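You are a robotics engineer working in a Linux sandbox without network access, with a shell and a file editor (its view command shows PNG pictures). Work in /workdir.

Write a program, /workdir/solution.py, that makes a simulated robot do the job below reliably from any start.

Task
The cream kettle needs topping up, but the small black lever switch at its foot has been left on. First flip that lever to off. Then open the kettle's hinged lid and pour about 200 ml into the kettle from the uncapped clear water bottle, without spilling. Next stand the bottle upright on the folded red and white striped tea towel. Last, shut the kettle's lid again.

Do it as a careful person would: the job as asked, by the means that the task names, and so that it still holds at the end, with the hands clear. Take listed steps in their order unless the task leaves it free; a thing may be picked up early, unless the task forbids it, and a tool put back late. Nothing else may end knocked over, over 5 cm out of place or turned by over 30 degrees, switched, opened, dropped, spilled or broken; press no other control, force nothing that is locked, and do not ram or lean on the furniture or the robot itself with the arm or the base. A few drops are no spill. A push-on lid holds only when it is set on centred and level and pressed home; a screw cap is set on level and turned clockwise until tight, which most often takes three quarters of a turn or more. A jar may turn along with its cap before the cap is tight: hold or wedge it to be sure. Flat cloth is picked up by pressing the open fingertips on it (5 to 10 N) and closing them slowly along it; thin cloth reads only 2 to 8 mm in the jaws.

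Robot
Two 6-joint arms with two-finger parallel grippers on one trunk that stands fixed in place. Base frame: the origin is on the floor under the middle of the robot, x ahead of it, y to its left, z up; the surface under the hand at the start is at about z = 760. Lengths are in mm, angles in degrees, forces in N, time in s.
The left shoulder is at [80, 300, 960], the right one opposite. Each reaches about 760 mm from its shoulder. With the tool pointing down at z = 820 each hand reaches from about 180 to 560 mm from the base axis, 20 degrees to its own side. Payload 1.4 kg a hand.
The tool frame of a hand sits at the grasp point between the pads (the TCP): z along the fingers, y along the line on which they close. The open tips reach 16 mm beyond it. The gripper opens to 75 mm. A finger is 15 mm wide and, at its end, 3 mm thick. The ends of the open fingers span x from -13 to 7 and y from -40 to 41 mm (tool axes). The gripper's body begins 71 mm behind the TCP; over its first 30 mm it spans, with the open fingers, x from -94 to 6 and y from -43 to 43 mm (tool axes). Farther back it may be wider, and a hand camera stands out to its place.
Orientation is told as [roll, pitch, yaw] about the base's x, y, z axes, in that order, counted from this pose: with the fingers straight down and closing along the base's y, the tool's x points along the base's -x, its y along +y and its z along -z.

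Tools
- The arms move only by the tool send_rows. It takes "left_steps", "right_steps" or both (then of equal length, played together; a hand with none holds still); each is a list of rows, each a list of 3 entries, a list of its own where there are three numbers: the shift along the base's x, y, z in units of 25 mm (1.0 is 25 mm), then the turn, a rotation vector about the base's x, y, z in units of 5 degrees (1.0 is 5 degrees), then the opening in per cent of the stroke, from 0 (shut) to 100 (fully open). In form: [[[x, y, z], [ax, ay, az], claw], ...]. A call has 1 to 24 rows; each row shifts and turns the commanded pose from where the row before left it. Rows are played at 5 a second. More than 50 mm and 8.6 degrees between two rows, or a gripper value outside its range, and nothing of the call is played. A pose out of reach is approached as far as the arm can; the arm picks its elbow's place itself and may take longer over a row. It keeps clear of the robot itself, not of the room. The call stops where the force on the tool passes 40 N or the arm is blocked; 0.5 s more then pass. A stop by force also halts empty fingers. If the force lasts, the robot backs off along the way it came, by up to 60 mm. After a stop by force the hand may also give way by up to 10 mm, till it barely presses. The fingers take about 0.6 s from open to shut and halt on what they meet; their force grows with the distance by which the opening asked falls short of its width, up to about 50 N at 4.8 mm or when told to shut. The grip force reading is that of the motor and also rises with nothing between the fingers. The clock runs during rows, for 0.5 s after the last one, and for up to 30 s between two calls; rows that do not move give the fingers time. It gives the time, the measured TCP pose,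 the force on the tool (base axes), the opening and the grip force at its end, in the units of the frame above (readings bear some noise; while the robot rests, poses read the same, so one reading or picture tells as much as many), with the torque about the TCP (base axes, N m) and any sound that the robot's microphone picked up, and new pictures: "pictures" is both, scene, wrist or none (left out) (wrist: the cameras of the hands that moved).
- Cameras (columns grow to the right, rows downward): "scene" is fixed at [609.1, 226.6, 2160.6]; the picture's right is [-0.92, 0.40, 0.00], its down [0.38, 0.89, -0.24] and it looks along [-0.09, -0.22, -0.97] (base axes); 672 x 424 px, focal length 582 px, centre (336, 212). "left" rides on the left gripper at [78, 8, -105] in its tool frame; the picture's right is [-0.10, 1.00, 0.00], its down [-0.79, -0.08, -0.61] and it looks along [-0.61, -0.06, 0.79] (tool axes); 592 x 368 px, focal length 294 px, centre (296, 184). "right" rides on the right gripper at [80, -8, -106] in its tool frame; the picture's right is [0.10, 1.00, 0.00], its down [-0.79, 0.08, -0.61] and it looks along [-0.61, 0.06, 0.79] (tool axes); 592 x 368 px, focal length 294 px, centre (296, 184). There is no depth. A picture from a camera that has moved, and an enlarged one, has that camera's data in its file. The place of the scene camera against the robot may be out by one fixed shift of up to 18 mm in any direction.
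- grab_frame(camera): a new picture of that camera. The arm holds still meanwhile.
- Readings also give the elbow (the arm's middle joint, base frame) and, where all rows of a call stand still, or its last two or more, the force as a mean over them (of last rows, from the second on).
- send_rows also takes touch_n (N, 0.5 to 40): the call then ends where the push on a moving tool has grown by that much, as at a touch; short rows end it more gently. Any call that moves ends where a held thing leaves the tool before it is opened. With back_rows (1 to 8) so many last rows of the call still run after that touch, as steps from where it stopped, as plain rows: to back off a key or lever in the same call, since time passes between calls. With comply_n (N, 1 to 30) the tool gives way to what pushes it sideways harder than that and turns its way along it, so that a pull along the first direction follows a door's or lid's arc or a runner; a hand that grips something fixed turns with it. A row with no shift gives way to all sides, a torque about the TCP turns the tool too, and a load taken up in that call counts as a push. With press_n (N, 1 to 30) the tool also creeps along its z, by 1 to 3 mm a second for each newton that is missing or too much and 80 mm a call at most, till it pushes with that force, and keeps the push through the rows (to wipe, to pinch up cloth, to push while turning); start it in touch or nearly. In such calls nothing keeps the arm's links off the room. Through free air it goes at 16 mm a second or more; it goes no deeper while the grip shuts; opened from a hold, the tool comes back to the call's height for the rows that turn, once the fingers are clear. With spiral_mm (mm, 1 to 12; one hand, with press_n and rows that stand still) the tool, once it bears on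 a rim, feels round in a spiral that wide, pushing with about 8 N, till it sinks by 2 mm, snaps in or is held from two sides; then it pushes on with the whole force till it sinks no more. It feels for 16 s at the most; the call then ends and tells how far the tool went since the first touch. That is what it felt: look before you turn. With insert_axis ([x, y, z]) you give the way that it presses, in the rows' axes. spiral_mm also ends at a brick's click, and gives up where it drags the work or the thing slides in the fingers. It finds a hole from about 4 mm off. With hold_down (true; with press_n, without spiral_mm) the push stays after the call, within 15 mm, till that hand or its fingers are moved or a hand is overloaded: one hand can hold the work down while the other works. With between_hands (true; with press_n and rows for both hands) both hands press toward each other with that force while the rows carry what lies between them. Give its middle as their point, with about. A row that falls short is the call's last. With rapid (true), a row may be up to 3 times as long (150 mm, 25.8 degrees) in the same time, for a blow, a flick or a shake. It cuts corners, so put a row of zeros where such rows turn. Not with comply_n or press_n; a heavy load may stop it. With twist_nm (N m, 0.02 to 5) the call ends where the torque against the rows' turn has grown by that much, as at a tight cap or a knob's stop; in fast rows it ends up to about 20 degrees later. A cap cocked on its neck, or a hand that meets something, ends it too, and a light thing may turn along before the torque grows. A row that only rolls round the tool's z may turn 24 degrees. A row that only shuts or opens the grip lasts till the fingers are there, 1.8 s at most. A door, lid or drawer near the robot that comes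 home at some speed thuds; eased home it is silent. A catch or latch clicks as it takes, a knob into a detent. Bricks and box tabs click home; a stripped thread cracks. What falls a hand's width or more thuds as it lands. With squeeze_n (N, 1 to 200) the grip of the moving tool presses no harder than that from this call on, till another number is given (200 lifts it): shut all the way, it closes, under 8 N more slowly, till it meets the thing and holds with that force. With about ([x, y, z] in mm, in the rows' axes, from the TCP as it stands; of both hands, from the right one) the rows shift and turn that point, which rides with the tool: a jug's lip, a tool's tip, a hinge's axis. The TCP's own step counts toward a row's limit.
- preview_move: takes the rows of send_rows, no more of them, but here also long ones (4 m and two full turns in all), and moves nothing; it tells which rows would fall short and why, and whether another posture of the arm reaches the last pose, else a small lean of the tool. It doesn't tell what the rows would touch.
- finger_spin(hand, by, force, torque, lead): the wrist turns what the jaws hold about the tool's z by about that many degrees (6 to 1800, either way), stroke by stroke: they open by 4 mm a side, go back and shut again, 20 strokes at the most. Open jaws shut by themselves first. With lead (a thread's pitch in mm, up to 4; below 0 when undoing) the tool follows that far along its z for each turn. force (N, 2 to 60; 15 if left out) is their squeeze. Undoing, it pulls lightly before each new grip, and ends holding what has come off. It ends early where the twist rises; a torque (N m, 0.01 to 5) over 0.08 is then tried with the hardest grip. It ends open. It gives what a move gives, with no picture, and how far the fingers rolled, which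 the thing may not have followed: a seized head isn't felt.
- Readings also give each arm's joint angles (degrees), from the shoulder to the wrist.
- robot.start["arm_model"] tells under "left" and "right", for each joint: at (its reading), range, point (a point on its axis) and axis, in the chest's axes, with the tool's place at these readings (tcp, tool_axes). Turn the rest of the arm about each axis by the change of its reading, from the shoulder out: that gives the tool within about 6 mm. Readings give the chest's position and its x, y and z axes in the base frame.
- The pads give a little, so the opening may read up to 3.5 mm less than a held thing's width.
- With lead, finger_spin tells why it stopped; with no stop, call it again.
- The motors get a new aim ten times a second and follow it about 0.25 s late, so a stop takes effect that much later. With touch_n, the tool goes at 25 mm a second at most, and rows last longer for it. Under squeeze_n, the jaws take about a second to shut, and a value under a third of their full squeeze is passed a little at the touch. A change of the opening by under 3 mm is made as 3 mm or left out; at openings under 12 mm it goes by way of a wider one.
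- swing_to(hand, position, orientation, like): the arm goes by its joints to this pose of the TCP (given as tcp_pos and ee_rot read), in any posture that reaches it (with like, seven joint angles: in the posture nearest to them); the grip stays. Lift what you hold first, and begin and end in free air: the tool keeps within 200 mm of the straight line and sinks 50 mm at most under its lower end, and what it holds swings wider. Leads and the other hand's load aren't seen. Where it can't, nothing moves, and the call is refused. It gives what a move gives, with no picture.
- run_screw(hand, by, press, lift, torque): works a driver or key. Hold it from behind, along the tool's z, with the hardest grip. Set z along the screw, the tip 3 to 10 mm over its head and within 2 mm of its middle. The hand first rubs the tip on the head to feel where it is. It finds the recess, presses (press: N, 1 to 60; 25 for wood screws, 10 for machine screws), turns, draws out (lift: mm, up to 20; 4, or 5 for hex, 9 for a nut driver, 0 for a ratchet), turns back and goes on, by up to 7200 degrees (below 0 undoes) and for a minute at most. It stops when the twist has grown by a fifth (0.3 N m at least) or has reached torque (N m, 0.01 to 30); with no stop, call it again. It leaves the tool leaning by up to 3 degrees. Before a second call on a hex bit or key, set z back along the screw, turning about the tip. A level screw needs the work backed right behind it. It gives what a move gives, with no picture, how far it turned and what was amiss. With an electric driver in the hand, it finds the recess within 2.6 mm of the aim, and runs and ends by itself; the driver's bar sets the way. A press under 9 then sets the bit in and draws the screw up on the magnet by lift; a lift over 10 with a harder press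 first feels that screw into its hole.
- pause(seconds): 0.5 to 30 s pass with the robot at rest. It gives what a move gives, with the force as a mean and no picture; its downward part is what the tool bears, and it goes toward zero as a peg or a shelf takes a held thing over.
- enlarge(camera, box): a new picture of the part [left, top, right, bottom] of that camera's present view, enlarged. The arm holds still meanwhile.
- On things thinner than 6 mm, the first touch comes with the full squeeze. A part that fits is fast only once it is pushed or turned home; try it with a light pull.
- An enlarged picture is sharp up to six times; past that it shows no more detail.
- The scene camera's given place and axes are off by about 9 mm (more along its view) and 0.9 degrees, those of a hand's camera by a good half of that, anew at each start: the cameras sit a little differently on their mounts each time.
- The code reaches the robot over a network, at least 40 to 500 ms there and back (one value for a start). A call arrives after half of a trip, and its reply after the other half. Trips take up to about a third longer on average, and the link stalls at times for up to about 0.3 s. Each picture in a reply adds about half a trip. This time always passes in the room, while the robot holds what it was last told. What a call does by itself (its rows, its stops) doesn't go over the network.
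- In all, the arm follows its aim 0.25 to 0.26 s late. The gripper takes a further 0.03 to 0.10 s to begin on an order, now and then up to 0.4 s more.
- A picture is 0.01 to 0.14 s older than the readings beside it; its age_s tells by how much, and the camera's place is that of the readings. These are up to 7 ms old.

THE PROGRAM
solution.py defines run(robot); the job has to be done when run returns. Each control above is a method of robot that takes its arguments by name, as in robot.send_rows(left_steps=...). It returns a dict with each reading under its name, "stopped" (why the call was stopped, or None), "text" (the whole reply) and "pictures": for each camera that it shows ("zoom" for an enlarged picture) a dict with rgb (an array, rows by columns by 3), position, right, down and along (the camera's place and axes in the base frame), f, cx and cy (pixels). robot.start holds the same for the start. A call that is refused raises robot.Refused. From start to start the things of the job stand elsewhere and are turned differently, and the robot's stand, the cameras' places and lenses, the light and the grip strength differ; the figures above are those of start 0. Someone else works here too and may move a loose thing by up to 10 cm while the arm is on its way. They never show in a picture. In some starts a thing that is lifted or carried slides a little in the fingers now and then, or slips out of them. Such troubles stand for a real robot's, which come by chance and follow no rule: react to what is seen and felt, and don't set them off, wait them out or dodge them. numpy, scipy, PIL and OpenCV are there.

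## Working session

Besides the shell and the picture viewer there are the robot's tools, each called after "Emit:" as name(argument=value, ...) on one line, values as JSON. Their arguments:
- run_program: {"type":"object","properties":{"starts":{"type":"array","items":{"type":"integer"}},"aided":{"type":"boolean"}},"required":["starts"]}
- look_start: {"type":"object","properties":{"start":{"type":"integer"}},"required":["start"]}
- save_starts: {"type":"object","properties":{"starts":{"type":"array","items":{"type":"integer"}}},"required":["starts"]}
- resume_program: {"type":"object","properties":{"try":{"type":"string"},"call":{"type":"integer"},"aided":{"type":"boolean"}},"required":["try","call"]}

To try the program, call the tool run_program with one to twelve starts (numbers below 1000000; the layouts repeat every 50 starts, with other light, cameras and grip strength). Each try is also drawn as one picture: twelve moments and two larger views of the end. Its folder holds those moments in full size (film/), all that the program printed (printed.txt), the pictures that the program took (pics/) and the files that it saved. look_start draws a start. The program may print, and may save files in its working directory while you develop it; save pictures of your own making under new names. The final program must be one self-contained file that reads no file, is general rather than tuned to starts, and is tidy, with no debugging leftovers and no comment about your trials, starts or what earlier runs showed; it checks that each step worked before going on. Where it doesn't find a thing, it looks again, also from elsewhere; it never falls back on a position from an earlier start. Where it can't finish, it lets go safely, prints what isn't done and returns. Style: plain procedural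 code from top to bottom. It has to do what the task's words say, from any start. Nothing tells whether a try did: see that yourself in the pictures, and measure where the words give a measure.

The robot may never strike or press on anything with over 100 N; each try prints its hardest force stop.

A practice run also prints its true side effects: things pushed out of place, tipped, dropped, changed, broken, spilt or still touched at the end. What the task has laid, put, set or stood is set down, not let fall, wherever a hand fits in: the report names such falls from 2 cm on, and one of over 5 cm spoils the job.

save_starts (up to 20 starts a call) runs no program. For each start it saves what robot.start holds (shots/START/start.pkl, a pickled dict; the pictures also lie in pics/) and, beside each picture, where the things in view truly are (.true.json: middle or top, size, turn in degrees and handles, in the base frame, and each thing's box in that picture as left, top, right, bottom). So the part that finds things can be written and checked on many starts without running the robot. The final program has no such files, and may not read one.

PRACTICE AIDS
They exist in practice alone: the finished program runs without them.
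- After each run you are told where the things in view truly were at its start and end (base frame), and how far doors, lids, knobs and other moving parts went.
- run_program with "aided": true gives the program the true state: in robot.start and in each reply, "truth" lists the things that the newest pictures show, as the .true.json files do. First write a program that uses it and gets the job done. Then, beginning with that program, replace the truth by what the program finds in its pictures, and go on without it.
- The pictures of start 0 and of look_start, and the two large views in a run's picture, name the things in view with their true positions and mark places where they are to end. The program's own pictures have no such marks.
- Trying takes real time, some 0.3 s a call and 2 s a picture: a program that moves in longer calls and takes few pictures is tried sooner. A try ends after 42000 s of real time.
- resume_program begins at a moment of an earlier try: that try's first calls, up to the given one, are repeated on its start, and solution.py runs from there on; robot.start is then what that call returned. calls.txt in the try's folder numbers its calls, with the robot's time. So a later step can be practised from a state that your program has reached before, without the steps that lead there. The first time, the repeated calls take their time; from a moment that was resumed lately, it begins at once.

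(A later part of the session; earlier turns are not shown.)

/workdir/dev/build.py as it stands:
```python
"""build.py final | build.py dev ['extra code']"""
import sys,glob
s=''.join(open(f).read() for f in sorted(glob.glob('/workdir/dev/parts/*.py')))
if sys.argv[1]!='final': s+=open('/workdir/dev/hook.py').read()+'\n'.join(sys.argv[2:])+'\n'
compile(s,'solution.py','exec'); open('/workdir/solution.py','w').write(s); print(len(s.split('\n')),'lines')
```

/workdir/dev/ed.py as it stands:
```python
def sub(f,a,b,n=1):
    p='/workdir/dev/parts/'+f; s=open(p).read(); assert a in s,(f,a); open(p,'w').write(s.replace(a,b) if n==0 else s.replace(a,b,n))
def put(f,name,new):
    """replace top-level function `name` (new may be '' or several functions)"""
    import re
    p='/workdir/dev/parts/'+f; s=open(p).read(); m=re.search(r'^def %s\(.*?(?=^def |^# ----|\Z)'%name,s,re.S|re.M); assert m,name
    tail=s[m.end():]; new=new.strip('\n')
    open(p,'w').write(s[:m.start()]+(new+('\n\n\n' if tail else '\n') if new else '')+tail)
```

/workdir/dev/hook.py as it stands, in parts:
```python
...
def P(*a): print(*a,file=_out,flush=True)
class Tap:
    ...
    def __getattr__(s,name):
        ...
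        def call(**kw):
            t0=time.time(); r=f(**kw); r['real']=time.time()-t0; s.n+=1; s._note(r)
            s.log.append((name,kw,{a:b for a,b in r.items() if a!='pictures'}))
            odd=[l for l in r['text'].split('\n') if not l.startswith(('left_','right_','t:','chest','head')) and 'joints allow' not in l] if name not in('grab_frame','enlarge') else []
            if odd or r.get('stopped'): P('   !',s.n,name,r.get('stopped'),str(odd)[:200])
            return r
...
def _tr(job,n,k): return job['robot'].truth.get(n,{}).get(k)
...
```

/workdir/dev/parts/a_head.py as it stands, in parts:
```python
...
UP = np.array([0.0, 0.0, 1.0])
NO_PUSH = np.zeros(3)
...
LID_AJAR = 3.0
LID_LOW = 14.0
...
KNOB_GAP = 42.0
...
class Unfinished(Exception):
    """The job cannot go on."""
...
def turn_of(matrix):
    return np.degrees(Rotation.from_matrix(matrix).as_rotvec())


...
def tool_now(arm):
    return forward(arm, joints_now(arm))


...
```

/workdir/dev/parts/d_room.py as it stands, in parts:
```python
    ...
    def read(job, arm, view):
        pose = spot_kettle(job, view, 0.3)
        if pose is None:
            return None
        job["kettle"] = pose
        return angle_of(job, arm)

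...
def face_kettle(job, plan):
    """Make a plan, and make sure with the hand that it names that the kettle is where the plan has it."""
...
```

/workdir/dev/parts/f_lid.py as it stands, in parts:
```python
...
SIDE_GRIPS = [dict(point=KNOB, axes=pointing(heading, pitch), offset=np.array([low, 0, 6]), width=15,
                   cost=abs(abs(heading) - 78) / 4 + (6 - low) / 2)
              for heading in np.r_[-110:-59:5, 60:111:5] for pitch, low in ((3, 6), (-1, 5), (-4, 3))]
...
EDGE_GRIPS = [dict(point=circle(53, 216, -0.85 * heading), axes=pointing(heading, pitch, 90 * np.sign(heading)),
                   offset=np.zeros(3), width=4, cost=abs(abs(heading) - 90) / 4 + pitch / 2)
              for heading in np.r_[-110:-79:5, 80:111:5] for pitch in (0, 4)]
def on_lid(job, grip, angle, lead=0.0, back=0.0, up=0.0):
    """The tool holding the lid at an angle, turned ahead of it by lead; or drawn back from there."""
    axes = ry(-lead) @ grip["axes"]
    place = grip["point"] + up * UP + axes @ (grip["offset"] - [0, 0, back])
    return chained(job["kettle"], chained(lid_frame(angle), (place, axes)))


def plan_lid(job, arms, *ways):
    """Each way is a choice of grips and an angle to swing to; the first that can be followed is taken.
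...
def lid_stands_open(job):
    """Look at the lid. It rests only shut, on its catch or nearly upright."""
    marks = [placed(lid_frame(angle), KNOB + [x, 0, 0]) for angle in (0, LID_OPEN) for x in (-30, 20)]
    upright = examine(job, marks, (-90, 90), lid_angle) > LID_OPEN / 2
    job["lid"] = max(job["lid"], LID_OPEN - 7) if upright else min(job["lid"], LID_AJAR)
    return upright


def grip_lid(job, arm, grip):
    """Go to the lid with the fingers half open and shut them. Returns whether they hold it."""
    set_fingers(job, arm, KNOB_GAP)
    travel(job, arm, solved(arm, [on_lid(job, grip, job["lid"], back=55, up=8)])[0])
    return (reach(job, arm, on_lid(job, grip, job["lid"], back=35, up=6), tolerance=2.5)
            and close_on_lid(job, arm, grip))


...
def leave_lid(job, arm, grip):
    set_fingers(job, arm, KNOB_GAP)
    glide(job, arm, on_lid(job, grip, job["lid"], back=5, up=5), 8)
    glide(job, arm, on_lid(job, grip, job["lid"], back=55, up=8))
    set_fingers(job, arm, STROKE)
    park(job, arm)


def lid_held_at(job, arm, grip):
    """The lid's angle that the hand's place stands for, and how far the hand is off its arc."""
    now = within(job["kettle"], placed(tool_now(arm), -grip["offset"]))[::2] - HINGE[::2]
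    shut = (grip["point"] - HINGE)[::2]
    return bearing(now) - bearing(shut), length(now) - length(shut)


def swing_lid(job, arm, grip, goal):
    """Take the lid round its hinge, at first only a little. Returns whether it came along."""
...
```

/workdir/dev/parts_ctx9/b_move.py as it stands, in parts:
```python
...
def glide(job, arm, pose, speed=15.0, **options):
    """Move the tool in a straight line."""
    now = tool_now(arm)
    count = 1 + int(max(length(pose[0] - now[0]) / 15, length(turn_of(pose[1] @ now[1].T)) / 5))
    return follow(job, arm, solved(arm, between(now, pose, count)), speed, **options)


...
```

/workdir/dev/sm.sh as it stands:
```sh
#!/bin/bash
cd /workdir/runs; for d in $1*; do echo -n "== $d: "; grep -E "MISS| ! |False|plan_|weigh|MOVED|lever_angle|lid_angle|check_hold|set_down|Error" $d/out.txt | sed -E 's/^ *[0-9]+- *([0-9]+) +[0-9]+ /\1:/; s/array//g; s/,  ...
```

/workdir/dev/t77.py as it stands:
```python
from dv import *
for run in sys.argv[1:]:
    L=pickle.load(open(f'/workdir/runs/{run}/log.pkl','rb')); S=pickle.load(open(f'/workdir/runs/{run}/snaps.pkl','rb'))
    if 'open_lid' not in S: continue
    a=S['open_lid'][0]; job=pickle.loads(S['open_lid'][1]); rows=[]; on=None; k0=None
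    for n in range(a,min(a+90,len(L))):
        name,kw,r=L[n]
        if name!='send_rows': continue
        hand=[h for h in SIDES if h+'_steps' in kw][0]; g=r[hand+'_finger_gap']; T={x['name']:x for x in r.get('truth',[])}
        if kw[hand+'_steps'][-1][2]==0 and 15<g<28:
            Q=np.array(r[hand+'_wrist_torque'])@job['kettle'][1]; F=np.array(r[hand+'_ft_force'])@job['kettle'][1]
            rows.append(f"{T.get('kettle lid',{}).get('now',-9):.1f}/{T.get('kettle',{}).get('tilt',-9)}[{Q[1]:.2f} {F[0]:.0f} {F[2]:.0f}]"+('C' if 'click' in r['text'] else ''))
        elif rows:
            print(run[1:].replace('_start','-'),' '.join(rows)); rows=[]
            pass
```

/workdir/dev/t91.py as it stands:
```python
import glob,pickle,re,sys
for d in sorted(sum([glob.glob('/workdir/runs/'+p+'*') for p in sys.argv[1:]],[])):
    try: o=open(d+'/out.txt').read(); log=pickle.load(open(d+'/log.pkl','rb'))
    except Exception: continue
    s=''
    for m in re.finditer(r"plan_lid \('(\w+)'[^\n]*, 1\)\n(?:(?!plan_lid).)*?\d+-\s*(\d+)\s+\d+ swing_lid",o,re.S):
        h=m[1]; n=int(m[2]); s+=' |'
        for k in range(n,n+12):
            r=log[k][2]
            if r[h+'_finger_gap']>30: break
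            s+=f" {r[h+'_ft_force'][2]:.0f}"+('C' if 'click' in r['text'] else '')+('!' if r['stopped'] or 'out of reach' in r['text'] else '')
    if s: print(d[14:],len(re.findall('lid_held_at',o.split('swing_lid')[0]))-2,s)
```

```bash
cd /workdir/dev; cat > x1.txt <<'E'
RESUME=('036_start40','open_lid'); SKIP=('fill_kettle','stand_bottle','shut_lid')
_sf=set_fingers
def set_fingers(job,arm,o,**k):
    if o==0: k['squeeze_n']=44
    return _sf(job,arm,o,**k)
def undo_catch(job, arm, grip):
    before = np.array(lid_held_at(job, arm, grip))
    for lead,fx,fz in SCHED:
        push = job["kettle"][1] @ [fx, 0, fz]
        glide(job, arm, on_lid(job, grip, 0, lead), 8, push=push)
        angle, astray = lid_held_at(job, arm, grip) - before
        r=job['robot'].log[-1][2]; h=arm['hand']
        P('  X',lead,fx,fz,'ang %.1f ast %.1f'%(angle,astray),'roll',turn_of(tool_now(arm)[1]@on_lid(job,grip,0)[1].T)@job['kettle'][1],'lid',_tr(job,'kettle lid','now'),'K',_tr(job,'kettle','centre'),_tr(job,'kettle','tilt'),'Q',(np.array(r[h+'_wrist_torque'])@job['kettle'][1]).round(2).tolist(),'F',np.array(r[h+'_ft_force'])@job['kettle'][1],arm['gap'])
        if arm["gap"] < 15 or astray < -15 or (angle > 6.5 and astray > -3 and _tr(job,'kettle lid','now')>2):
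            break
    glide(job, arm, tool_now(arm), 8, push=NO_PUSH)
    set_fingers(job, arm, KNOB_GAP)
    raise ValueError
E
python3 build.py dev "$(cat x1.txt)
SCHED=[(4*s,min(.3+.4*s,2),1.2+.3*s) for s in range(1,8)]+[(28,2+.3*s,3.3+.8*s) for s in range(1,12)]"
```

```text
1857 lines
```

Emit:
resume_program(try="036_start40", call=118, aided=true)

```text
start 40: the program ran to its end; ended at 391 s after 27 calls; force stops 0; side effects: none; picture: runs/039_start40/film.png
truly, at the start (base frame, mm): kettle switch middle [554.0, -115.0, 789.0], turned to 14.0 degrees (shut 0.0, open 14.0); kettle lid middle [651.0, -63.0, 975.0], turned to -0.0 degrees (shut 0.0, open 82.0); water bottle middle [352.0, 175.0, 866.0], turned -122.0 degrees; kettle middle [650.0, -91.0, 874.0], turned -90.0 degrees; folded tea towel middle [327.0, -82.0, 768.0], turned -73.0 degrees; lid middle [400.0, -300.0, 766.0], turned -90.0 degrees; dial middle [480.0, -400.0, 808.0], turned to 0.0 degrees (shut 0.0, open 355.0); lid middle [350.0, -450.0, 913.0], turned -90.0 degrees; coffee jar middle [350.0, -450.0, 841.0], turned -90.0 degrees; kitchen timer middle [480.0, -400.0, 777.0], turned -90.0 degrees; teaspoon middle [540.0, -170.0, 767.0], turned -78.0 degrees; sponge middle [590.0, -460.0, 776.0]; creased handkerchief middle [718.0, 297.0, 777.0], its own corners [[576.0, 435.0, 778.0], [578.0, 176.0, 780.0], [843.0, 170.0, 777.0], [841.0, 429.0, 781.0]], 100% lying open; table ironing board middle [715.0, 300.0, 768.0], turned -90.0 degrees; spray bottle trigger middle [714.0, -424.0, 985.0], turned to -0.0 degrees (shut 0.0, open 20.0); spray bottle middle [720.0, -460.0, 895.0], turned -80.0 degrees
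truly, at the end (base frame, mm): kettle switch middle [555.0, -115.0, 798.0], turned to 0.0 degrees (shut 0.0, open 14.0); kettle lid middle [653.0, -63.0, 978.0], turned to 2.9 degrees (shut 0.0, open 82.0); water bottle middle [352.0, 175.0, 866.0], turned -122.0 degrees; kettle middle [652.0, -91.0, 874.0], turned -90.0 degrees; folded tea towel middle [327.0, -82.0, 768.0], turned -73.0 degrees; kettle base middle [650.0, -60.0, 771.0], turned -90.0 degrees; kettle cord middle [813.0, -59.0, 791.0]; teaspoon middle [540.0, -170.0, 767.0], turned -78.0 degrees; kettle plug middle [940.0, 35.0, 781.0], turned -88.0 degrees; spray bottle trigger middle [714.0, -424.0, 985.0], turned to -0.0 degrees (shut 0.0, open 20.0); desk fan vanes middle [875.0, -381.0, 1025.0], turned to 0.0 degrees (shut 0.0, open 180.0); creased handkerchief middle [718.0, 297.0, 777.0], its own corners [[576.0, 435.0, 778.0], [578.0, 176.0, 780.0], [843.0, 170.0, 777.0], [841.0, 429.0, 781.0]], 100% lying open; desk fan speed dial middle [847.0, -373.0, 807.0], turned to 0.0 degrees (shut 0.0, open 120.0); table ironing board middle [715.0, 300.0, 768.0], turned -90.0 degrees; lid middle [400.0, -300.0, 766.0], turned -90.0 degrees; iron cord middle [971.0, 151.0, 777.0]
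truly, parts that move: kettle switch turns from 0 (shut) to 14 (open) degrees: 14 at the start, 0 to 14 on the way, 0 at the end; kettle lid turns from 0 (shut) to 82 (open) degrees: -0 at the start, -0 to 7.3 on the way, 2.9 at the end; dial turns from 0 (shut) to 355 (open) degrees: 0 at the start, 0 to 0 on the way, 0 at the end; spray bottle trigger turns from 0 (shut) to 20 (open) degrees: -0 at the start, -0 to -0 on the way, -0 at the end; desk fan vanes turns from 0 (shut) to 180 (open) degrees: 0 at the start, 0 to 0 on the way, 0 at the end; desk fan speed dial turns from 0 (shut) to 120 (open) degrees: 0 at the start, 0 to 0 on the way, 0 at the end
raceback (most recent call last):
  File "solution.py", line 1832, in run
    try: _run(tap)
         ~~~~^^^^^
  File "solution.py", line 1739, in run
    step(job)
    ~~~~^^^^^
  File "solution.py", line 1788, in g
    r=f(job,*a,**k)
  File "solution.py", line 1374, in open_lid
    undone = grip_lid(job, arm, grip) and undo_catch(job, arm, grip)
                                          ~~~~~~~~~~^^^^^^^^^^^^^^^^
  File "solution.py", line 1855, in undo_catch
    raise ValueError
ValueError
```

```bash
cd /workdir/runs; grep "  X" 039_start40/out.txt | sed -E 's/([0-9]\.[0-9])[0-9]{5,}/\1/g' | cut -c1-200
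```

```text
  X 4 0.7 1.5 ang 0.6 ast 1.1 roll [-0.2 -1.3  0.4] lid 0.1 K [651.0, -91.0, 874.0] 0 Q [-0.15, 0.43, 0.01] F [-0.2  0.6  0.5] 21.9
  X 8 1.1 1.7 ang 1.2 ast 1.2 roll [-0.6 -4.7  0.7] lid 0.1 K [651.0, -91.0, 874.0] 0 Q [-0.05, 0.64, -0.03] F [ 1.  -1.3 -0.6] 21.9
  X 12 1.5 2.0 ang 1.8 ast 2.6 roll [-0.7 -8.6  0.6] lid 0.1 K [651.0, -91.0, 874.0] 0 Q [0.03, 0.68, -0.02] F [-0.5  0.1  1.6] 21.6
  X 16 1.9 2.4 ang 2.7 ast 4.1 roll [ -0.6 -13.6   0.5] lid 0.1 K [651.0, -91.0, 874.0] 0 Q [0.06, 0.57, -0.02] F [ 0.2  0.1 -0.2] 21.4
  X 20 2 2.7 ang 3.4 ast 4.3 roll [ -0.7 -16.9   0.8] lid 0.1 K [651.0, -91.0, 874.0] 0 Q [-0.14, 0.58, -0.01] F [-0.7  0.7  0.4] 21.2
  X 24 2 3.0 ang 3.8 ast 4.4 roll [ -0.9 -18.6   0.8] lid 0.1 K [651.0, -91.0, 874.0] 0 Q [1.03, 1.18, 0.0] F [-0.6  0.2  3.6] 20.9
  X 28 2 3.3 ang 5.1 ast 3.9 roll [ -0.9 -21.7   1.2] lid 0.1 K [651.0, -91.0, 874.0] 0 Q [1.15, 1.39, 0.18] F [-2.2  2.3  4.6] 20.7
  X 28 2.3 4.1 ang 5.5 ast 4.3 roll [ -0.9 -21.9   1.2] lid 0.2 K [651.0, -91.0, 874.0] 0 Q [1.35, 1.46, 0.18] F [-1.5  1.3  2.7] 20.7
  X 28 2.6 4.9 ang 5.7 ast 4.6 roll [ -1.  -22.1   1.2] lid 0.2 K [651.0, -91.0, 874.0] 0 Q [1.6, 1.58, 0.07] F [-1.7  1.1  2.9] 20.7
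  X 28 2.9 5.7 ang 6.1 ast 4.7 roll [ -1.  -22.3   1.2] lid 0.2 K [651.0, -91.0, 874.0] 0 Q [1.58, 1.58, 0.06] F [-2.   1.   0.8] 20.7
  X 28 3.2 6.5 ang 12.4 ast 8.2 roll [ -2.1 -27.3   1. ] lid 7.1 K [653.0, -90.0, 875.0] 1 Q [0.95, 0.31, 0.28] F [-2.8  0.5 -0.6] 20.7
```

```bash
cd /workdir/dev; sed -i 's/    raise ValueError/    raise Unfinished("x")/' x1.txt; python3 build.py dev "$(cat x1.txt)
let_go=lambda job:None
SCHED=[(4*s,min(.3+.4*s,2),1.2+.3*s) for s in range(1,8)]+[(28+2*s,2+.4*s,3.3+.3*s) for s in range(1,12)]"
```

```text
1858 lines
```

Emit:
resume_program(try="036_start40", call=118, aided=true)

```text
start 40: the program ran to its end; ended at 390 s after 27 calls; force stops 0; side effects: kettle lid is still touched; picture: runs/040_start40/film.png
truly, at the start (base frame, mm): kettle switch middle [554.0, -115.0, 789.0], turned to 14.0 degrees (shut 0.0, open 14.0); kettle lid middle [651.0, -63.0, 975.0], turned to -0.0 degrees (shut 0.0, open 82.0); water bottle middle [352.0, 175.0, 866.0], turned -122.0 degrees; kettle middle [650.0, -91.0, 874.0], turned -90.0 degrees; folded tea towel middle [327.0, -82.0, 768.0], turned -73.0 degrees; lid middle [400.0, -300.0, 766.0], turned -90.0 degrees; dial middle [480.0, -400.0, 808.0], turned to 0.0 degrees (shut 0.0, open 355.0); lid middle [350.0, -450.0, 913.0], turned -90.0 degrees; coffee jar middle [350.0, -450.0, 841.0], turned -90.0 degrees; kitchen timer middle [480.0, -400.0, 777.0], turned -90.0 degrees; teaspoon middle [540.0, -170.0, 767.0], turned -78.0 degrees; sponge middle [590.0, -460.0, 776.0]; creased handkerchief middle [718.0, 297.0, 777.0], its own corners [[576.0, 435.0, 778.0], [578.0, 176.0, 780.0], [843.0, 170.0, 777.0], [841.0, 429.0, 781.0]], 100% lying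 open; table ironing board middle [715.0, 300.0, 768.0], turned -90.0 degrees; spray bottle trigger middle [714.0, -424.0, 985.0], turned to -0.0 degrees (shut 0.0, open 20.0); spray bottle middle [720.0, -460.0, 895.0], turned -80.0 degrees
truly, at the end (base frame, mm): kettle switch middle [555.0, -114.0, 798.0], turned to 0.0 degrees (shut 0.0, open 14.0); kettle lid middle [653.0, -64.0, 978.0], turned to 2.9 degrees (shut 0.0, open 82.0); water bottle middle [352.0, 175.0, 866.0], turned -122.0 degrees; kettle middle [652.0, -92.0, 874.0], turned -92.0 degrees; folded tea towel middle [327.0, -82.0, 768.0], turned -73.0 degrees; kettle base middle [650.0, -60.0, 771.0], turned -90.0 degrees; kettle cord middle [813.0, -59.0, 791.0]; teaspoon middle [540.0, -170.0, 767.0], turned -78.0 degrees; kettle plug middle [940.0, 35.0, 781.0], turned -88.0 degrees; spray bottle trigger middle [714.0, -424.0, 985.0], turned to -0.0 degrees (shut 0.0, open 20.0); desk fan vanes middle [875.0, -381.0, 1025.0], turned to 0.0 degrees (shut 0.0, open 180.0); creased handkerchief middle [718.0, 297.0, 777.0], its own corners [[576.0, 435.0, 778.0], [578.0, 176.0, 780.0], [843.0, 170.0, 777.0], [841.0, 429.0, 781.0]], 100% lying open; desk fan speed dial middle [847.0, -373.0, 807.0], turned to 0.0 degrees (shut 0.0, open 120.0); table ironing board middle [715.0, 300.0, 768.0], turned -90.0 degrees; lid middle [400.0, -300.0, 766.0], turned -90.0 degrees; iron cord middle [971.0, 151.0, 777.0]
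truly, parts that move: kettle switch turns from 0 (shut) to 14 (open) degrees: 14 at the start, 0 to 14 on the way, 0 at the end; kettle lid turns from 0 (shut) to 82 (open) degrees: -0 at the start, -0 to 7.6 on the way, 2.9 at the end; dial turns from 0 (shut) to 355 (open) degrees: 0 at the start, 0 to 0 on the way, 0 at the end; spray bottle trigger turns from 0 (shut) to 20 (open) degrees: -0 at the start, -0 to -0 on the way, -0 at the end; desk fan vanes turns from 0 (shut) to 180 (open) degrees: 0 at the start, 0 to 0 on the way, 0 at the end; desk fan speed dial turns from 0 (shut) to 120 (open) degrees: 0 at the start, 0 to 0 on the way, 0 at the end
Stopped: x. Not done: open the lid; pour the water; stand the bottle on the towel; shut the lid.
```

```bash
cd /workdir/runs; grep "  X" 040_start40/out.txt | sed -E 's/([0-9]\.[0-9])[0-9]{5,}/\1/g' | cut -c1-200 | tail -n +6
```

```text
  X 24 2 3.0 ang 4.2 ast 3.6 roll [ -0.8 -18.9   1. ] lid 0.1 K [651.0, -91.0, 874.0] 0 Q [0.94, 1.26, -0.05] F [-3.2  2.9  3.1] 20.9
  X 28 2 3.3 ang 5.5 ast 3.1 roll [ -0.7 -21.9   0.6] lid 0.2 K [651.0, -92.0, 874.0] 0 Q [1.3, 1.4, 0.03] F [-0.4 -0.2  3.4] 20.7
  X 30 2.4 3.5 ang 6.9 ast 3.0 roll [ -0.7 -24.6   0.6] lid 0.1 K [652.0, -93.0, 874.0] 0 Q [1.11, 1.2, 0.27] F [-1.1  0.   2.5] 20.5
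  X 32 2.8 3.9 ang 7.8 ast 2.5 roll [ -0.6 -26.4   0.5] lid 0.1 K [652.0, -93.0, 874.0] 0 Q [1.28, 1.3, 0.27] F [-1.8 -1.3  3.6] 20.2
  X 34 3.2 4.1 ang 14.0 ast 5.2 roll [ -1.6 -32.1   0.3] lid 7.5 K [653.0, -92.0, 875.0] 1 Q [1.91, 0.81, 0.36] F [-5.1  5.4  3.4] 20.2
```

```bash
cd /workdir/dev; python3 - <<'E'
from ed import *
put('f_lid.py','undo_catch','''
def undo_catch(job, arm, grip):
    """Twist and lift the knob ever harder, leaning against the kettle's tipping, until the lid jumps up.

    The twist turns the knob in the fingers, so they let go of it afterwards.
    """
    before, last = np.array(lid_held_at(job, arm, grip)), 0.0
    ramps = (0, 16, 28, 28), (0.3, 1.9, 2, 3.5), (1.2, 2.4, 3.3, 9)
    for step in range(1, 15):
        twist, lean, lift = (np.interp(step, (0, 4, 7, 14), ramp) for ramp in ramps)
        glide(job, arm, on_lid(job, grip, 0, twist), 8, push=job["kettle"][1] @ [lean, 0, lift])
        angle, astray = lid_held_at(job, arm, grip) - before
        undone, last = angle > np.clip(last + 2.5, 6.5, 10), angle
        if arm["gap"] < 15 or astray < -15 or (undone and astray > -3):
            break
    glide(job, arm, tool_now(arm), 8, push=NO_PUSH)
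    set_fingers(job, arm, KNOB_GAP)
    job["lid"] = LID_AJAR
    return undone
''')
E
python3 build.py dev "RESUME=('036_start40','open_lid'); SKIP=('fill_kettle','stand_bottle')
_sf=set_fingers
def set_fingers(job,arm,o,**k):
    if o==0: k['squeeze_n']=38
    return _sf(job,arm,o,**k)"
```

```text
1845 lines
```

Emit:
resume_program(try="036_start40", call=118, aided=true)

```text
start 40: the program ran to its end; ended at 551 s after 91 calls; force stops 0; side effects: none; picture: runs/041_start40/film.png
truly, at the start (base frame, mm): kettle switch middle [554.0, -115.0, 789.0], turned to 14.0 degrees (shut 0.0, open 14.0); kettle lid middle [651.0, -63.0, 975.0], turned to -0.0 degrees (shut 0.0, open 82.0); water bottle middle [352.0, 175.0, 866.0], turned -122.0 degrees; kettle middle [650.0, -91.0, 874.0], turned -90.0 degrees; folded tea towel middle [327.0, -82.0, 768.0], turned -73.0 degrees; lid middle [400.0, -300.0, 766.0], turned -90.0 degrees; dial middle [480.0, -400.0, 808.0], turned to 0.0 degrees (shut 0.0, open 355.0); lid middle [350.0, -450.0, 913.0], turned -90.0 degrees; coffee jar middle [350.0, -450.0, 841.0], turned -90.0 degrees; kitchen timer middle [480.0, -400.0, 777.0], turned -90.0 degrees; teaspoon middle [540.0, -170.0, 767.0], turned -78.0 degrees; sponge middle [590.0, -460.0, 776.0]; creased handkerchief middle [718.0, 297.0, 777.0], its own corners [[576.0, 435.0, 778.0], [578.0, 176.0, 780.0], [843.0, 170.0, 777.0], [841.0, 429.0, 781.0]], 100% lying open; table ironing board middle [715.0, 300.0, 768.0], turned -90.0 degrees; spray bottle trigger middle [714.0, -424.0, 985.0], turned to -0.0 degrees (shut 0.0, open 20.0); spray bottle middle [720.0, -460.0, 895.0], turned -80.0 degrees
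truly, at the end (base frame, mm): kettle switch middle [555.0, -115.0, 798.0], turned to 0.0 degrees (shut 0.0, open 14.0); kettle lid middle [652.0, -63.0, 975.0], turned to -0.0 degrees (shut 0.0, open 82.0); water bottle middle [352.0, 175.0, 866.0], turned -122.0 degrees; kettle middle [651.0, -91.0, 874.0], turned -90.0 degrees; folded tea towel middle [327.0, -82.0, 768.0], turned -73.0 degrees; lid middle [350.0, -450.0, 913.0], turned -90.0 degrees; coffee jar middle [350.0, -450.0, 841.0], turned -90.0 degrees; lid middle [400.0, -300.0, 766.0], turned -90.0 degrees; dial middle [480.0, -400.0, 808.0], turned to 0.0 degrees (shut 0.0, open 355.0); kitchen timer middle [480.0, -400.0, 777.0], turned -90.0 degrees; teaspoon middle [540.0, -170.0, 767.0], turned -78.0 degrees; sponge middle [590.0, -460.0, 776.0]; spray bottle trigger middle [714.0, -424.0, 985.0], turned to -0.0 degrees (shut 0.0, open 20.0)
truly, parts that move: kettle switch turns from 0 (shut) to 14 (open) degrees: 14 at the start, 0 to 14 on the way, 0 at the end; kettle lid turns from 0 (shut) to 82 (open) degrees: -0 at the start, -0 to 81.9 on the way, -0 at the end; dial turns from 0 (shut) to 355 (open) degrees: 0 at the start, 0 to 0 on the way, 0 at the end; spray bottle trigger turns from 0 (shut) to 20 (open) degrees: -0 at the start, -0 to -0 on the way, -0 at the end; desk fan vanes turns from 0 (shut) to 180 (open) degrees: 0 at the start, 0 to 0 on the way, 0 at the end; desk fan speed dial turns from 0 (shut) to 120 (open) degrees: 0 at the start, 0 to 0 on the way, 0 at the end
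Done; about 0 ml were poured.
```

```bash
cd /workdir/dev; export OMP_NUM_THREADS=1; python3 t77.py 041_start40; python3 t91.py 041; ./sm.sh 041;  grep -E "lid_held" ../runs/041_start40/out.txt | head -18 | cut -c1-80 | sed 's/.*lid_held_at//; s/array//' | tr '\n' ';'
```

```text
41-40 0.0/0[-0.02 -1 1] 0.1/0[0.31 0 -0] 0.1/0[0.43 2 1] 0.1/0[0.45 1 -1] 0.1/0[0.38 -1 1] 0.1/0[0.61 -2 1] 0.1/0[1.26 0 3] 0.1/0[1.23 -1 3] 0.2/0[1.42 -1 3] 0.2/0[1.18 -1 2] 0.2/0[1.26 -1 1] 0.2/0[1.34 -1 -1] 0.2/0[1.34 -2 -1] 11.3/2[0.12 -1 -4] 9.3/0[0.06 0 -0]
41-40 3.0/0[-0.08 1 0] 12.7/0[0.14 3 -1] 23.4/0[0.09 5 -1] 43.0/0[0.14 3 -1] 62.7/0[0.08 1 1] 81.7/0[0.12 -0 1]
41-40 81.6/0[0.01 -1 -0] 62.4/0[-0.11 -0 0] 41.9/0[-0.16 -1 -0] 21.8/0[-0.11 -1 -1] 2.6/0[-0.26 -3 0] 2.4/0[-0.33 -4 5] 2.3/0[-0.30 -2 7] 2.1/0[-0.28 -4 9] 1.9/0[-0.20 -1 13] 1.8/0[-0.12 -0 16] 0.0/0[0.08 -3 2]C -0.0/0[0.02 -3 -1]
041_start40 14  | 0 5 7 9 13 16 2C! -1
== 041_start40: 4:lidr-80 A80.0, 81.7, 'Kerr [-2.5  4.9 -0. ] 1.4 tilt 0' A80.0, 81.7, 'Kerr [-2.7  5.1  0.4] 1.4 tilt 0' 59:lidr-80    ! 80 send_rows stopped in row 6 (right hand): the arm was blocked; the commanded pose is now the measured one ['heard: click', 'stops so far: 1', 'stopped in row 6 (right hand): the arm was blocked; the commanded pose is now the measured one']    ! 81 send_rows None ['stops so far: 1']    ! 82 send_rows None ['stops so far: 1']    ! 83 send_rows None ['stops so far: 1']    ! 84 send_rows None ['stops so far: 1']    ! 85 send_rows None ['stops so far: 1']    ! 86 send_rows None ['stops so far: 1']    ! 87 send_rows None ['stops so far: 1']    ! 88 send_rows None ['stops so far: 1'] A0.0, -0.0, 'Kerr [-1.1  3.9  1.1] 0.7 tilt 0'    ! 91 send_rows None ['stops so far: 1'] 

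 (([0.1, 0.6]), 21.9); (([0.8, 2.1]), 21.9); (([1.1, 2.7]), 21.9); (([1.8, 4.1]), 21.6); (([2.6, 4.8]), 21.4); (([3.3, 4.8]), 21.2); (([4. , 4.5]), 20.9); (([5.7, 4. ]), 20.7); (([6.2, 4. ]), 20.7); (([6.4, 4.3]), 20.7); (([6.8, 4.6]), 20.7); (([7.2, 4.7]), 20.7); (([7.3, 5.1]), 20.7); (([15.3, 14.5]), 20.7); (([23.4,  1.2]), 22.1); (([82.3,  3. ]), 22.1); (([1.3, 0.2]), 22.1);
```

```bash
cd /workdir/dev; python3 - <<'E'
from ed import *
put('f_lid.py','shut_lid','''
def press_home(job, arm, grip):
    """Push the knob down ever harder, at last with a twist as well, until the catch clicks."""
    pose = on_lid(job, grip, 0)
    for force, twist in ((3, 0), (6, 0), (10, 0), (14, 0), (15, 6), (17, 12), (18, 20), (25, 24)):
        if not job["clicked"] and arm["gap"] > grip["width"]:
            pose = on_lid(job, grip, 0, -twist)
            glide(job, arm, pose, push=-force * UP)
    glide(job, arm, pose, push=NO_PUSH)


def shut_lid(job):
    """Lower the lid by its knob, or by its edge until the knob is in reach, and press it home."""
    ways = [(SIDE_GRIPS, 1)] + [(EDGE_GRIPS, LID_LOW + more) for more in (0, 8, 16, 28)]
    job["clicked"] = False
    lid_stands_open(job)
    for _ in range(5):
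        arm, (grip, goal) = face_kettle(job, lambda job: plan_lid(job, job["arms"].values(), *ways))
        if grip_lid(job, arm, grip):
            swing_lid(job, arm, grip, goal)
            if goal < LID_LOW:
                press_home(job, arm, grip)
        leave_lid(job, arm, grip)
        if not lid_stands_open(job) and job["clicked"]:
            return
    raise Unfinished("the lid does not latch")
''')
s=open('hook.py').read()
s=s.replace("'t:','chest','head'","'t:','chest','head','stops so far'")
open('hook.py','w').write(s)
E
python3 build.py dev "RESUME=('036_start40','open_lid'); SKIP=('fill_kettle','stand_bottle')
_sf=set_fingers
def set_fingers(job,arm,o,**k):
    if o==0: k['squeeze_n']=44
    return _sf(job,arm,o,**k)"
```

```text
1852 lines
```

Emit:
resume_program(try="036_start40", call=118, aided=true)

```text
start 40: the program ran to its end; ended at 559 s after 91 calls; force stops 0; side effects: none; picture: runs/042_start40/film.png
truly, at the start (base frame, mm): kettle switch middle [554.0, -115.0, 789.0], turned to 14.0 degrees (shut 0.0, open 14.0); kettle lid middle [651.0, -63.0, 975.0], turned to -0.0 degrees (shut 0.0, open 82.0); water bottle middle [352.0, 175.0, 866.0], turned -122.0 degrees; kettle middle [650.0, -91.0, 874.0], turned -90.0 degrees; folded tea towel middle [327.0, -82.0, 768.0], turned -73.0 degrees; lid middle [400.0, -300.0, 766.0], turned -90.0 degrees; dial middle [480.0, -400.0, 808.0], turned to 0.0 degrees (shut 0.0, open 355.0); lid middle [350.0, -450.0, 913.0], turned -90.0 degrees; coffee jar middle [350.0, -450.0, 841.0], turned -90.0 degrees; kitchen timer middle [480.0, -400.0, 777.0], turned -90.0 degrees; teaspoon middle [540.0, -170.0, 767.0], turned -78.0 degrees; sponge middle [590.0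, -460.0, 776.0]; creased handkerchief middle [718.0, 297.0, 777.0], its own corners [[576.0, 435.0, 778.0], [578.0, 176.0, 780.0], [843.0, 170.0, 777.0], [841.0, 429.0, 781.0]], 100% lying open; table ironing board middle [715.0, 300.0, 768.0], turned -90.0 degrees; spray bottle trigger middle [714.0, -424.0, 985.0], turned to -0.0 degrees (shut 0.0, open 20.0); spray bottle middle [720.0, -460.0, 895.0], turned -80.0 degrees
truly, at the end (base frame, mm): kettle switch middle [553.0, -112.0, 798.0], turned to 0.0 degrees (shut 0.0, open 14.0); kettle lid middle [652.0, -63.0, 975.0], turned to -0.0 degrees (shut 0.0, open 82.0); water bottle middle [352.0, 175.0, 866.0], turned -122.0 degrees; kettle middle [650.0, -91.0, 874.0], turned -91.0 degrees; folded tea towel middle [327.0, -82.0, 768.0], turned -73.0 degrees; lid middle [350.0, -450.0, 913.0], turned -90.0 degrees; coffee jar middle [350.0, -450.0, 841.0], turned -90.0 degrees; lid middle [400.0, -300.0, 766.0], turned -90.0 degrees; dial middle [480.0, -400.0, 808.0], turned to 0.0 degrees (shut 0.0, open 355.0); kitchen timer middle [480.0, -400.0, 777.0], turned -90.0 degrees; teaspoon middle [540.0, -170.0, 767.0], turned -78.0 degrees
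truly, parts that move: kettle switch turns from 0 (shut) to 14 (open) degrees: 14 at the start, 0 to 14 on the way, 0 at the end; kettle lid turns from 0 (shut) to 82 (open) degrees: -0 at the start, -0 to 82 on the way, -0 at the end; dial turns from 0 (shut) to 355 (open) degrees: 0 at the start, 0 to 0 on the way, 0 at the end; spray bottle trigger turns from 0 (shut) to 20 (open) degrees: -0 at the start, -0 to -0 on the way, -0 at the end; desk fan vanes turns from 0 (shut) to 180 (open) degrees: 0 at the start, 0 to 0 on the way, 0 at the end; desk fan speed dial turns from 0 (shut) to 120 (open) degrees: 0 at the start, 0 to 0 on the way, 0 at the end
Done; about 0 ml were poured.
```

```bash
cd /workdir/dev; export OMP_NUM_THREADS=1; python3 t77.py 042_start40; python3 t91.py 042; ./sm.sh 042
```

```text
42-40 0.0/0[0.03 -1 0] 0.0/0[0.37 -0 1] 0.0/0[0.18 0 -0] 0.0/0[0.20 -1 1] 0.0/0[0.36 -0 0] 0.1/0[0.56 0 0] 0.1/0[1.20 -1 4] 0.2/0[1.59 -0 4] 0.2/0[1.56 -1 4] 0.2/0[1.56 -1 2] 0.2/0[1.49 -2 1] 0.2/0[1.46 -2 1] 9.1/1[0.29 -3 -2] 9.2/0[-0.04 -2 0]
42-40 2.9/0[-0.05 1 1] 12.5/0[0.15 3 -1] 23.0/0[0.18 4 -1] 42.8/0[0.11 2 -1] 62.7/0[0.10 -0 1] 81.9/0[0.16 1 2]
42-40 81.3/0[0.08 -1 1] 61.3/0[0.00 -1 -1] 41.5/0[-0.05 -1 1] 21.8/0[-0.06 -2 -0] 2.5/0[-0.29 -4 1] 2.3/0[-0.48 -4 4] 2.1/0[-0.43 -3 6] 1.9/0[-0.39 -4 10] 2.0/0[-0.18 -0 13] 1.8/0[-0.27 -2 13] -0.0/0[-0.74 -4 13]C -0.0/0[-0.50 -2 -1]
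042_start40 13  | 1 4 6 10 13 13 13C -1
== 042_start40: 4:lidr-80 A80.0, 82.0, 'Kerr [-2.8  4.   0.3] 0.9 tilt 0' A80.0, 82.0, 'Kerr [-3.   3.9  0.9] 0.9 tilt 0' 57:lidr-80 click A0.0, -0.0, 'Kerr [-1.3  4.   1.6] -0.0 tilt 0' 
```

```bash
cd /workdir/runs; for d in 029_* 030_* 034_* 035_* 036_*; do s=$(sed -n '/plan_hook/,/switch_off/p' $d/out.txt | grep -E "set_fingers|click" | sed -E 's/.*set_fingers //; s/.*click.*/C/' | tr -d ' ' | tr '\n' ' '); [ -n "$s" ] && echo "${d:1} $s"; done
```

```text
29_start17 (26.5,5.2) C (19.1,19.1) 
29_start2 C (0.0,22.7) 
29_start3 (23.8,5.6) C (15.8,20.6) 
29_start32 (27.5,11.3) C (20.6,18.1) 
29_start44 (20.9,7.0) C (15.4,18.6) 
29_start46 (25.8,10.6) (22.7,16.8) C (18.1,27.1) 
30_start17 (24.6,6.3) C (17.6,18.8) 
30_start3 (24.0,8.1) C (17.4,18.9) 
30_start32 (26.7,5.5) C (20.6,18.9) 
30_start44 (19.8,10.8) C (15.9,20.0) 
30_start45 (25.3,7.2) C (18.1,18.2) 
34_start11 (26.4,6.6) (23.4,16.9) C (17.7,28.8) 
34_start17 (26.5,4.4) C (17.9,19.8) 
34_start3 (24.0,5.2) C (16.9,19.1) 
34_start32 (25.5,11.4) C (18.0,19.3) 
34_start4 (26.8,11.1) (22.3,17.0) C (17.5,28.3) 
34_start43 (24.8,11.3) (21.2,17.7) C (16.7,29.7) 
35_start14 (27.0,8.5) (25.1,18.4) C (17.3,27.9) 
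35_start18 (26.8,9.9) (21.0,20.5) C (17.6,26.5) 
35_start23 (27.8,9.8) (27.0,19.1) (26.2,26.7) C (19.5,38.8) 
35_start24 (26.3,5.5) (23.3,13.9) C (17.0,28.3) 
35_start5 (27.4,9.5) (26.6,18.5) C (18.5,28.5) 
35_start8 (27.2,10.0) (25.5,19.4) C (18.2,29.3) 
36_start27 (26.7,8.7) (21.8,18.2) C (17.6,25.8) 
36_start29 (27.3,10.3) (26.1,17.1) C (18.2,19.5) 
36_start30 (25.1,8.6) C (19.7,19.2) 
36_start31 (26.4,6.1) (22.6,18.0) C (17.1,26.7) 
36_start33 (26.4,6.2) (19.8,17.4) C (16.8,26.3) 
36_start34 (26.8,8.8) (21.4,15.1) C (17.6,26.4) 
36_start39 (26.6,11.6) (24.8,16.7) C (17.3,22.8) 
36_start40 (26.7,8.5) (24.6,20.9) C (18.2,27.5) 
36_start48 (26.6,8.6) (22.4,19.5) C (17.6,26.2) 
```

```bash
cd /workdir/dev; python3 build.py dev; rm -rf ../runs/036_start*/.link
```

```text
1848 lines
```

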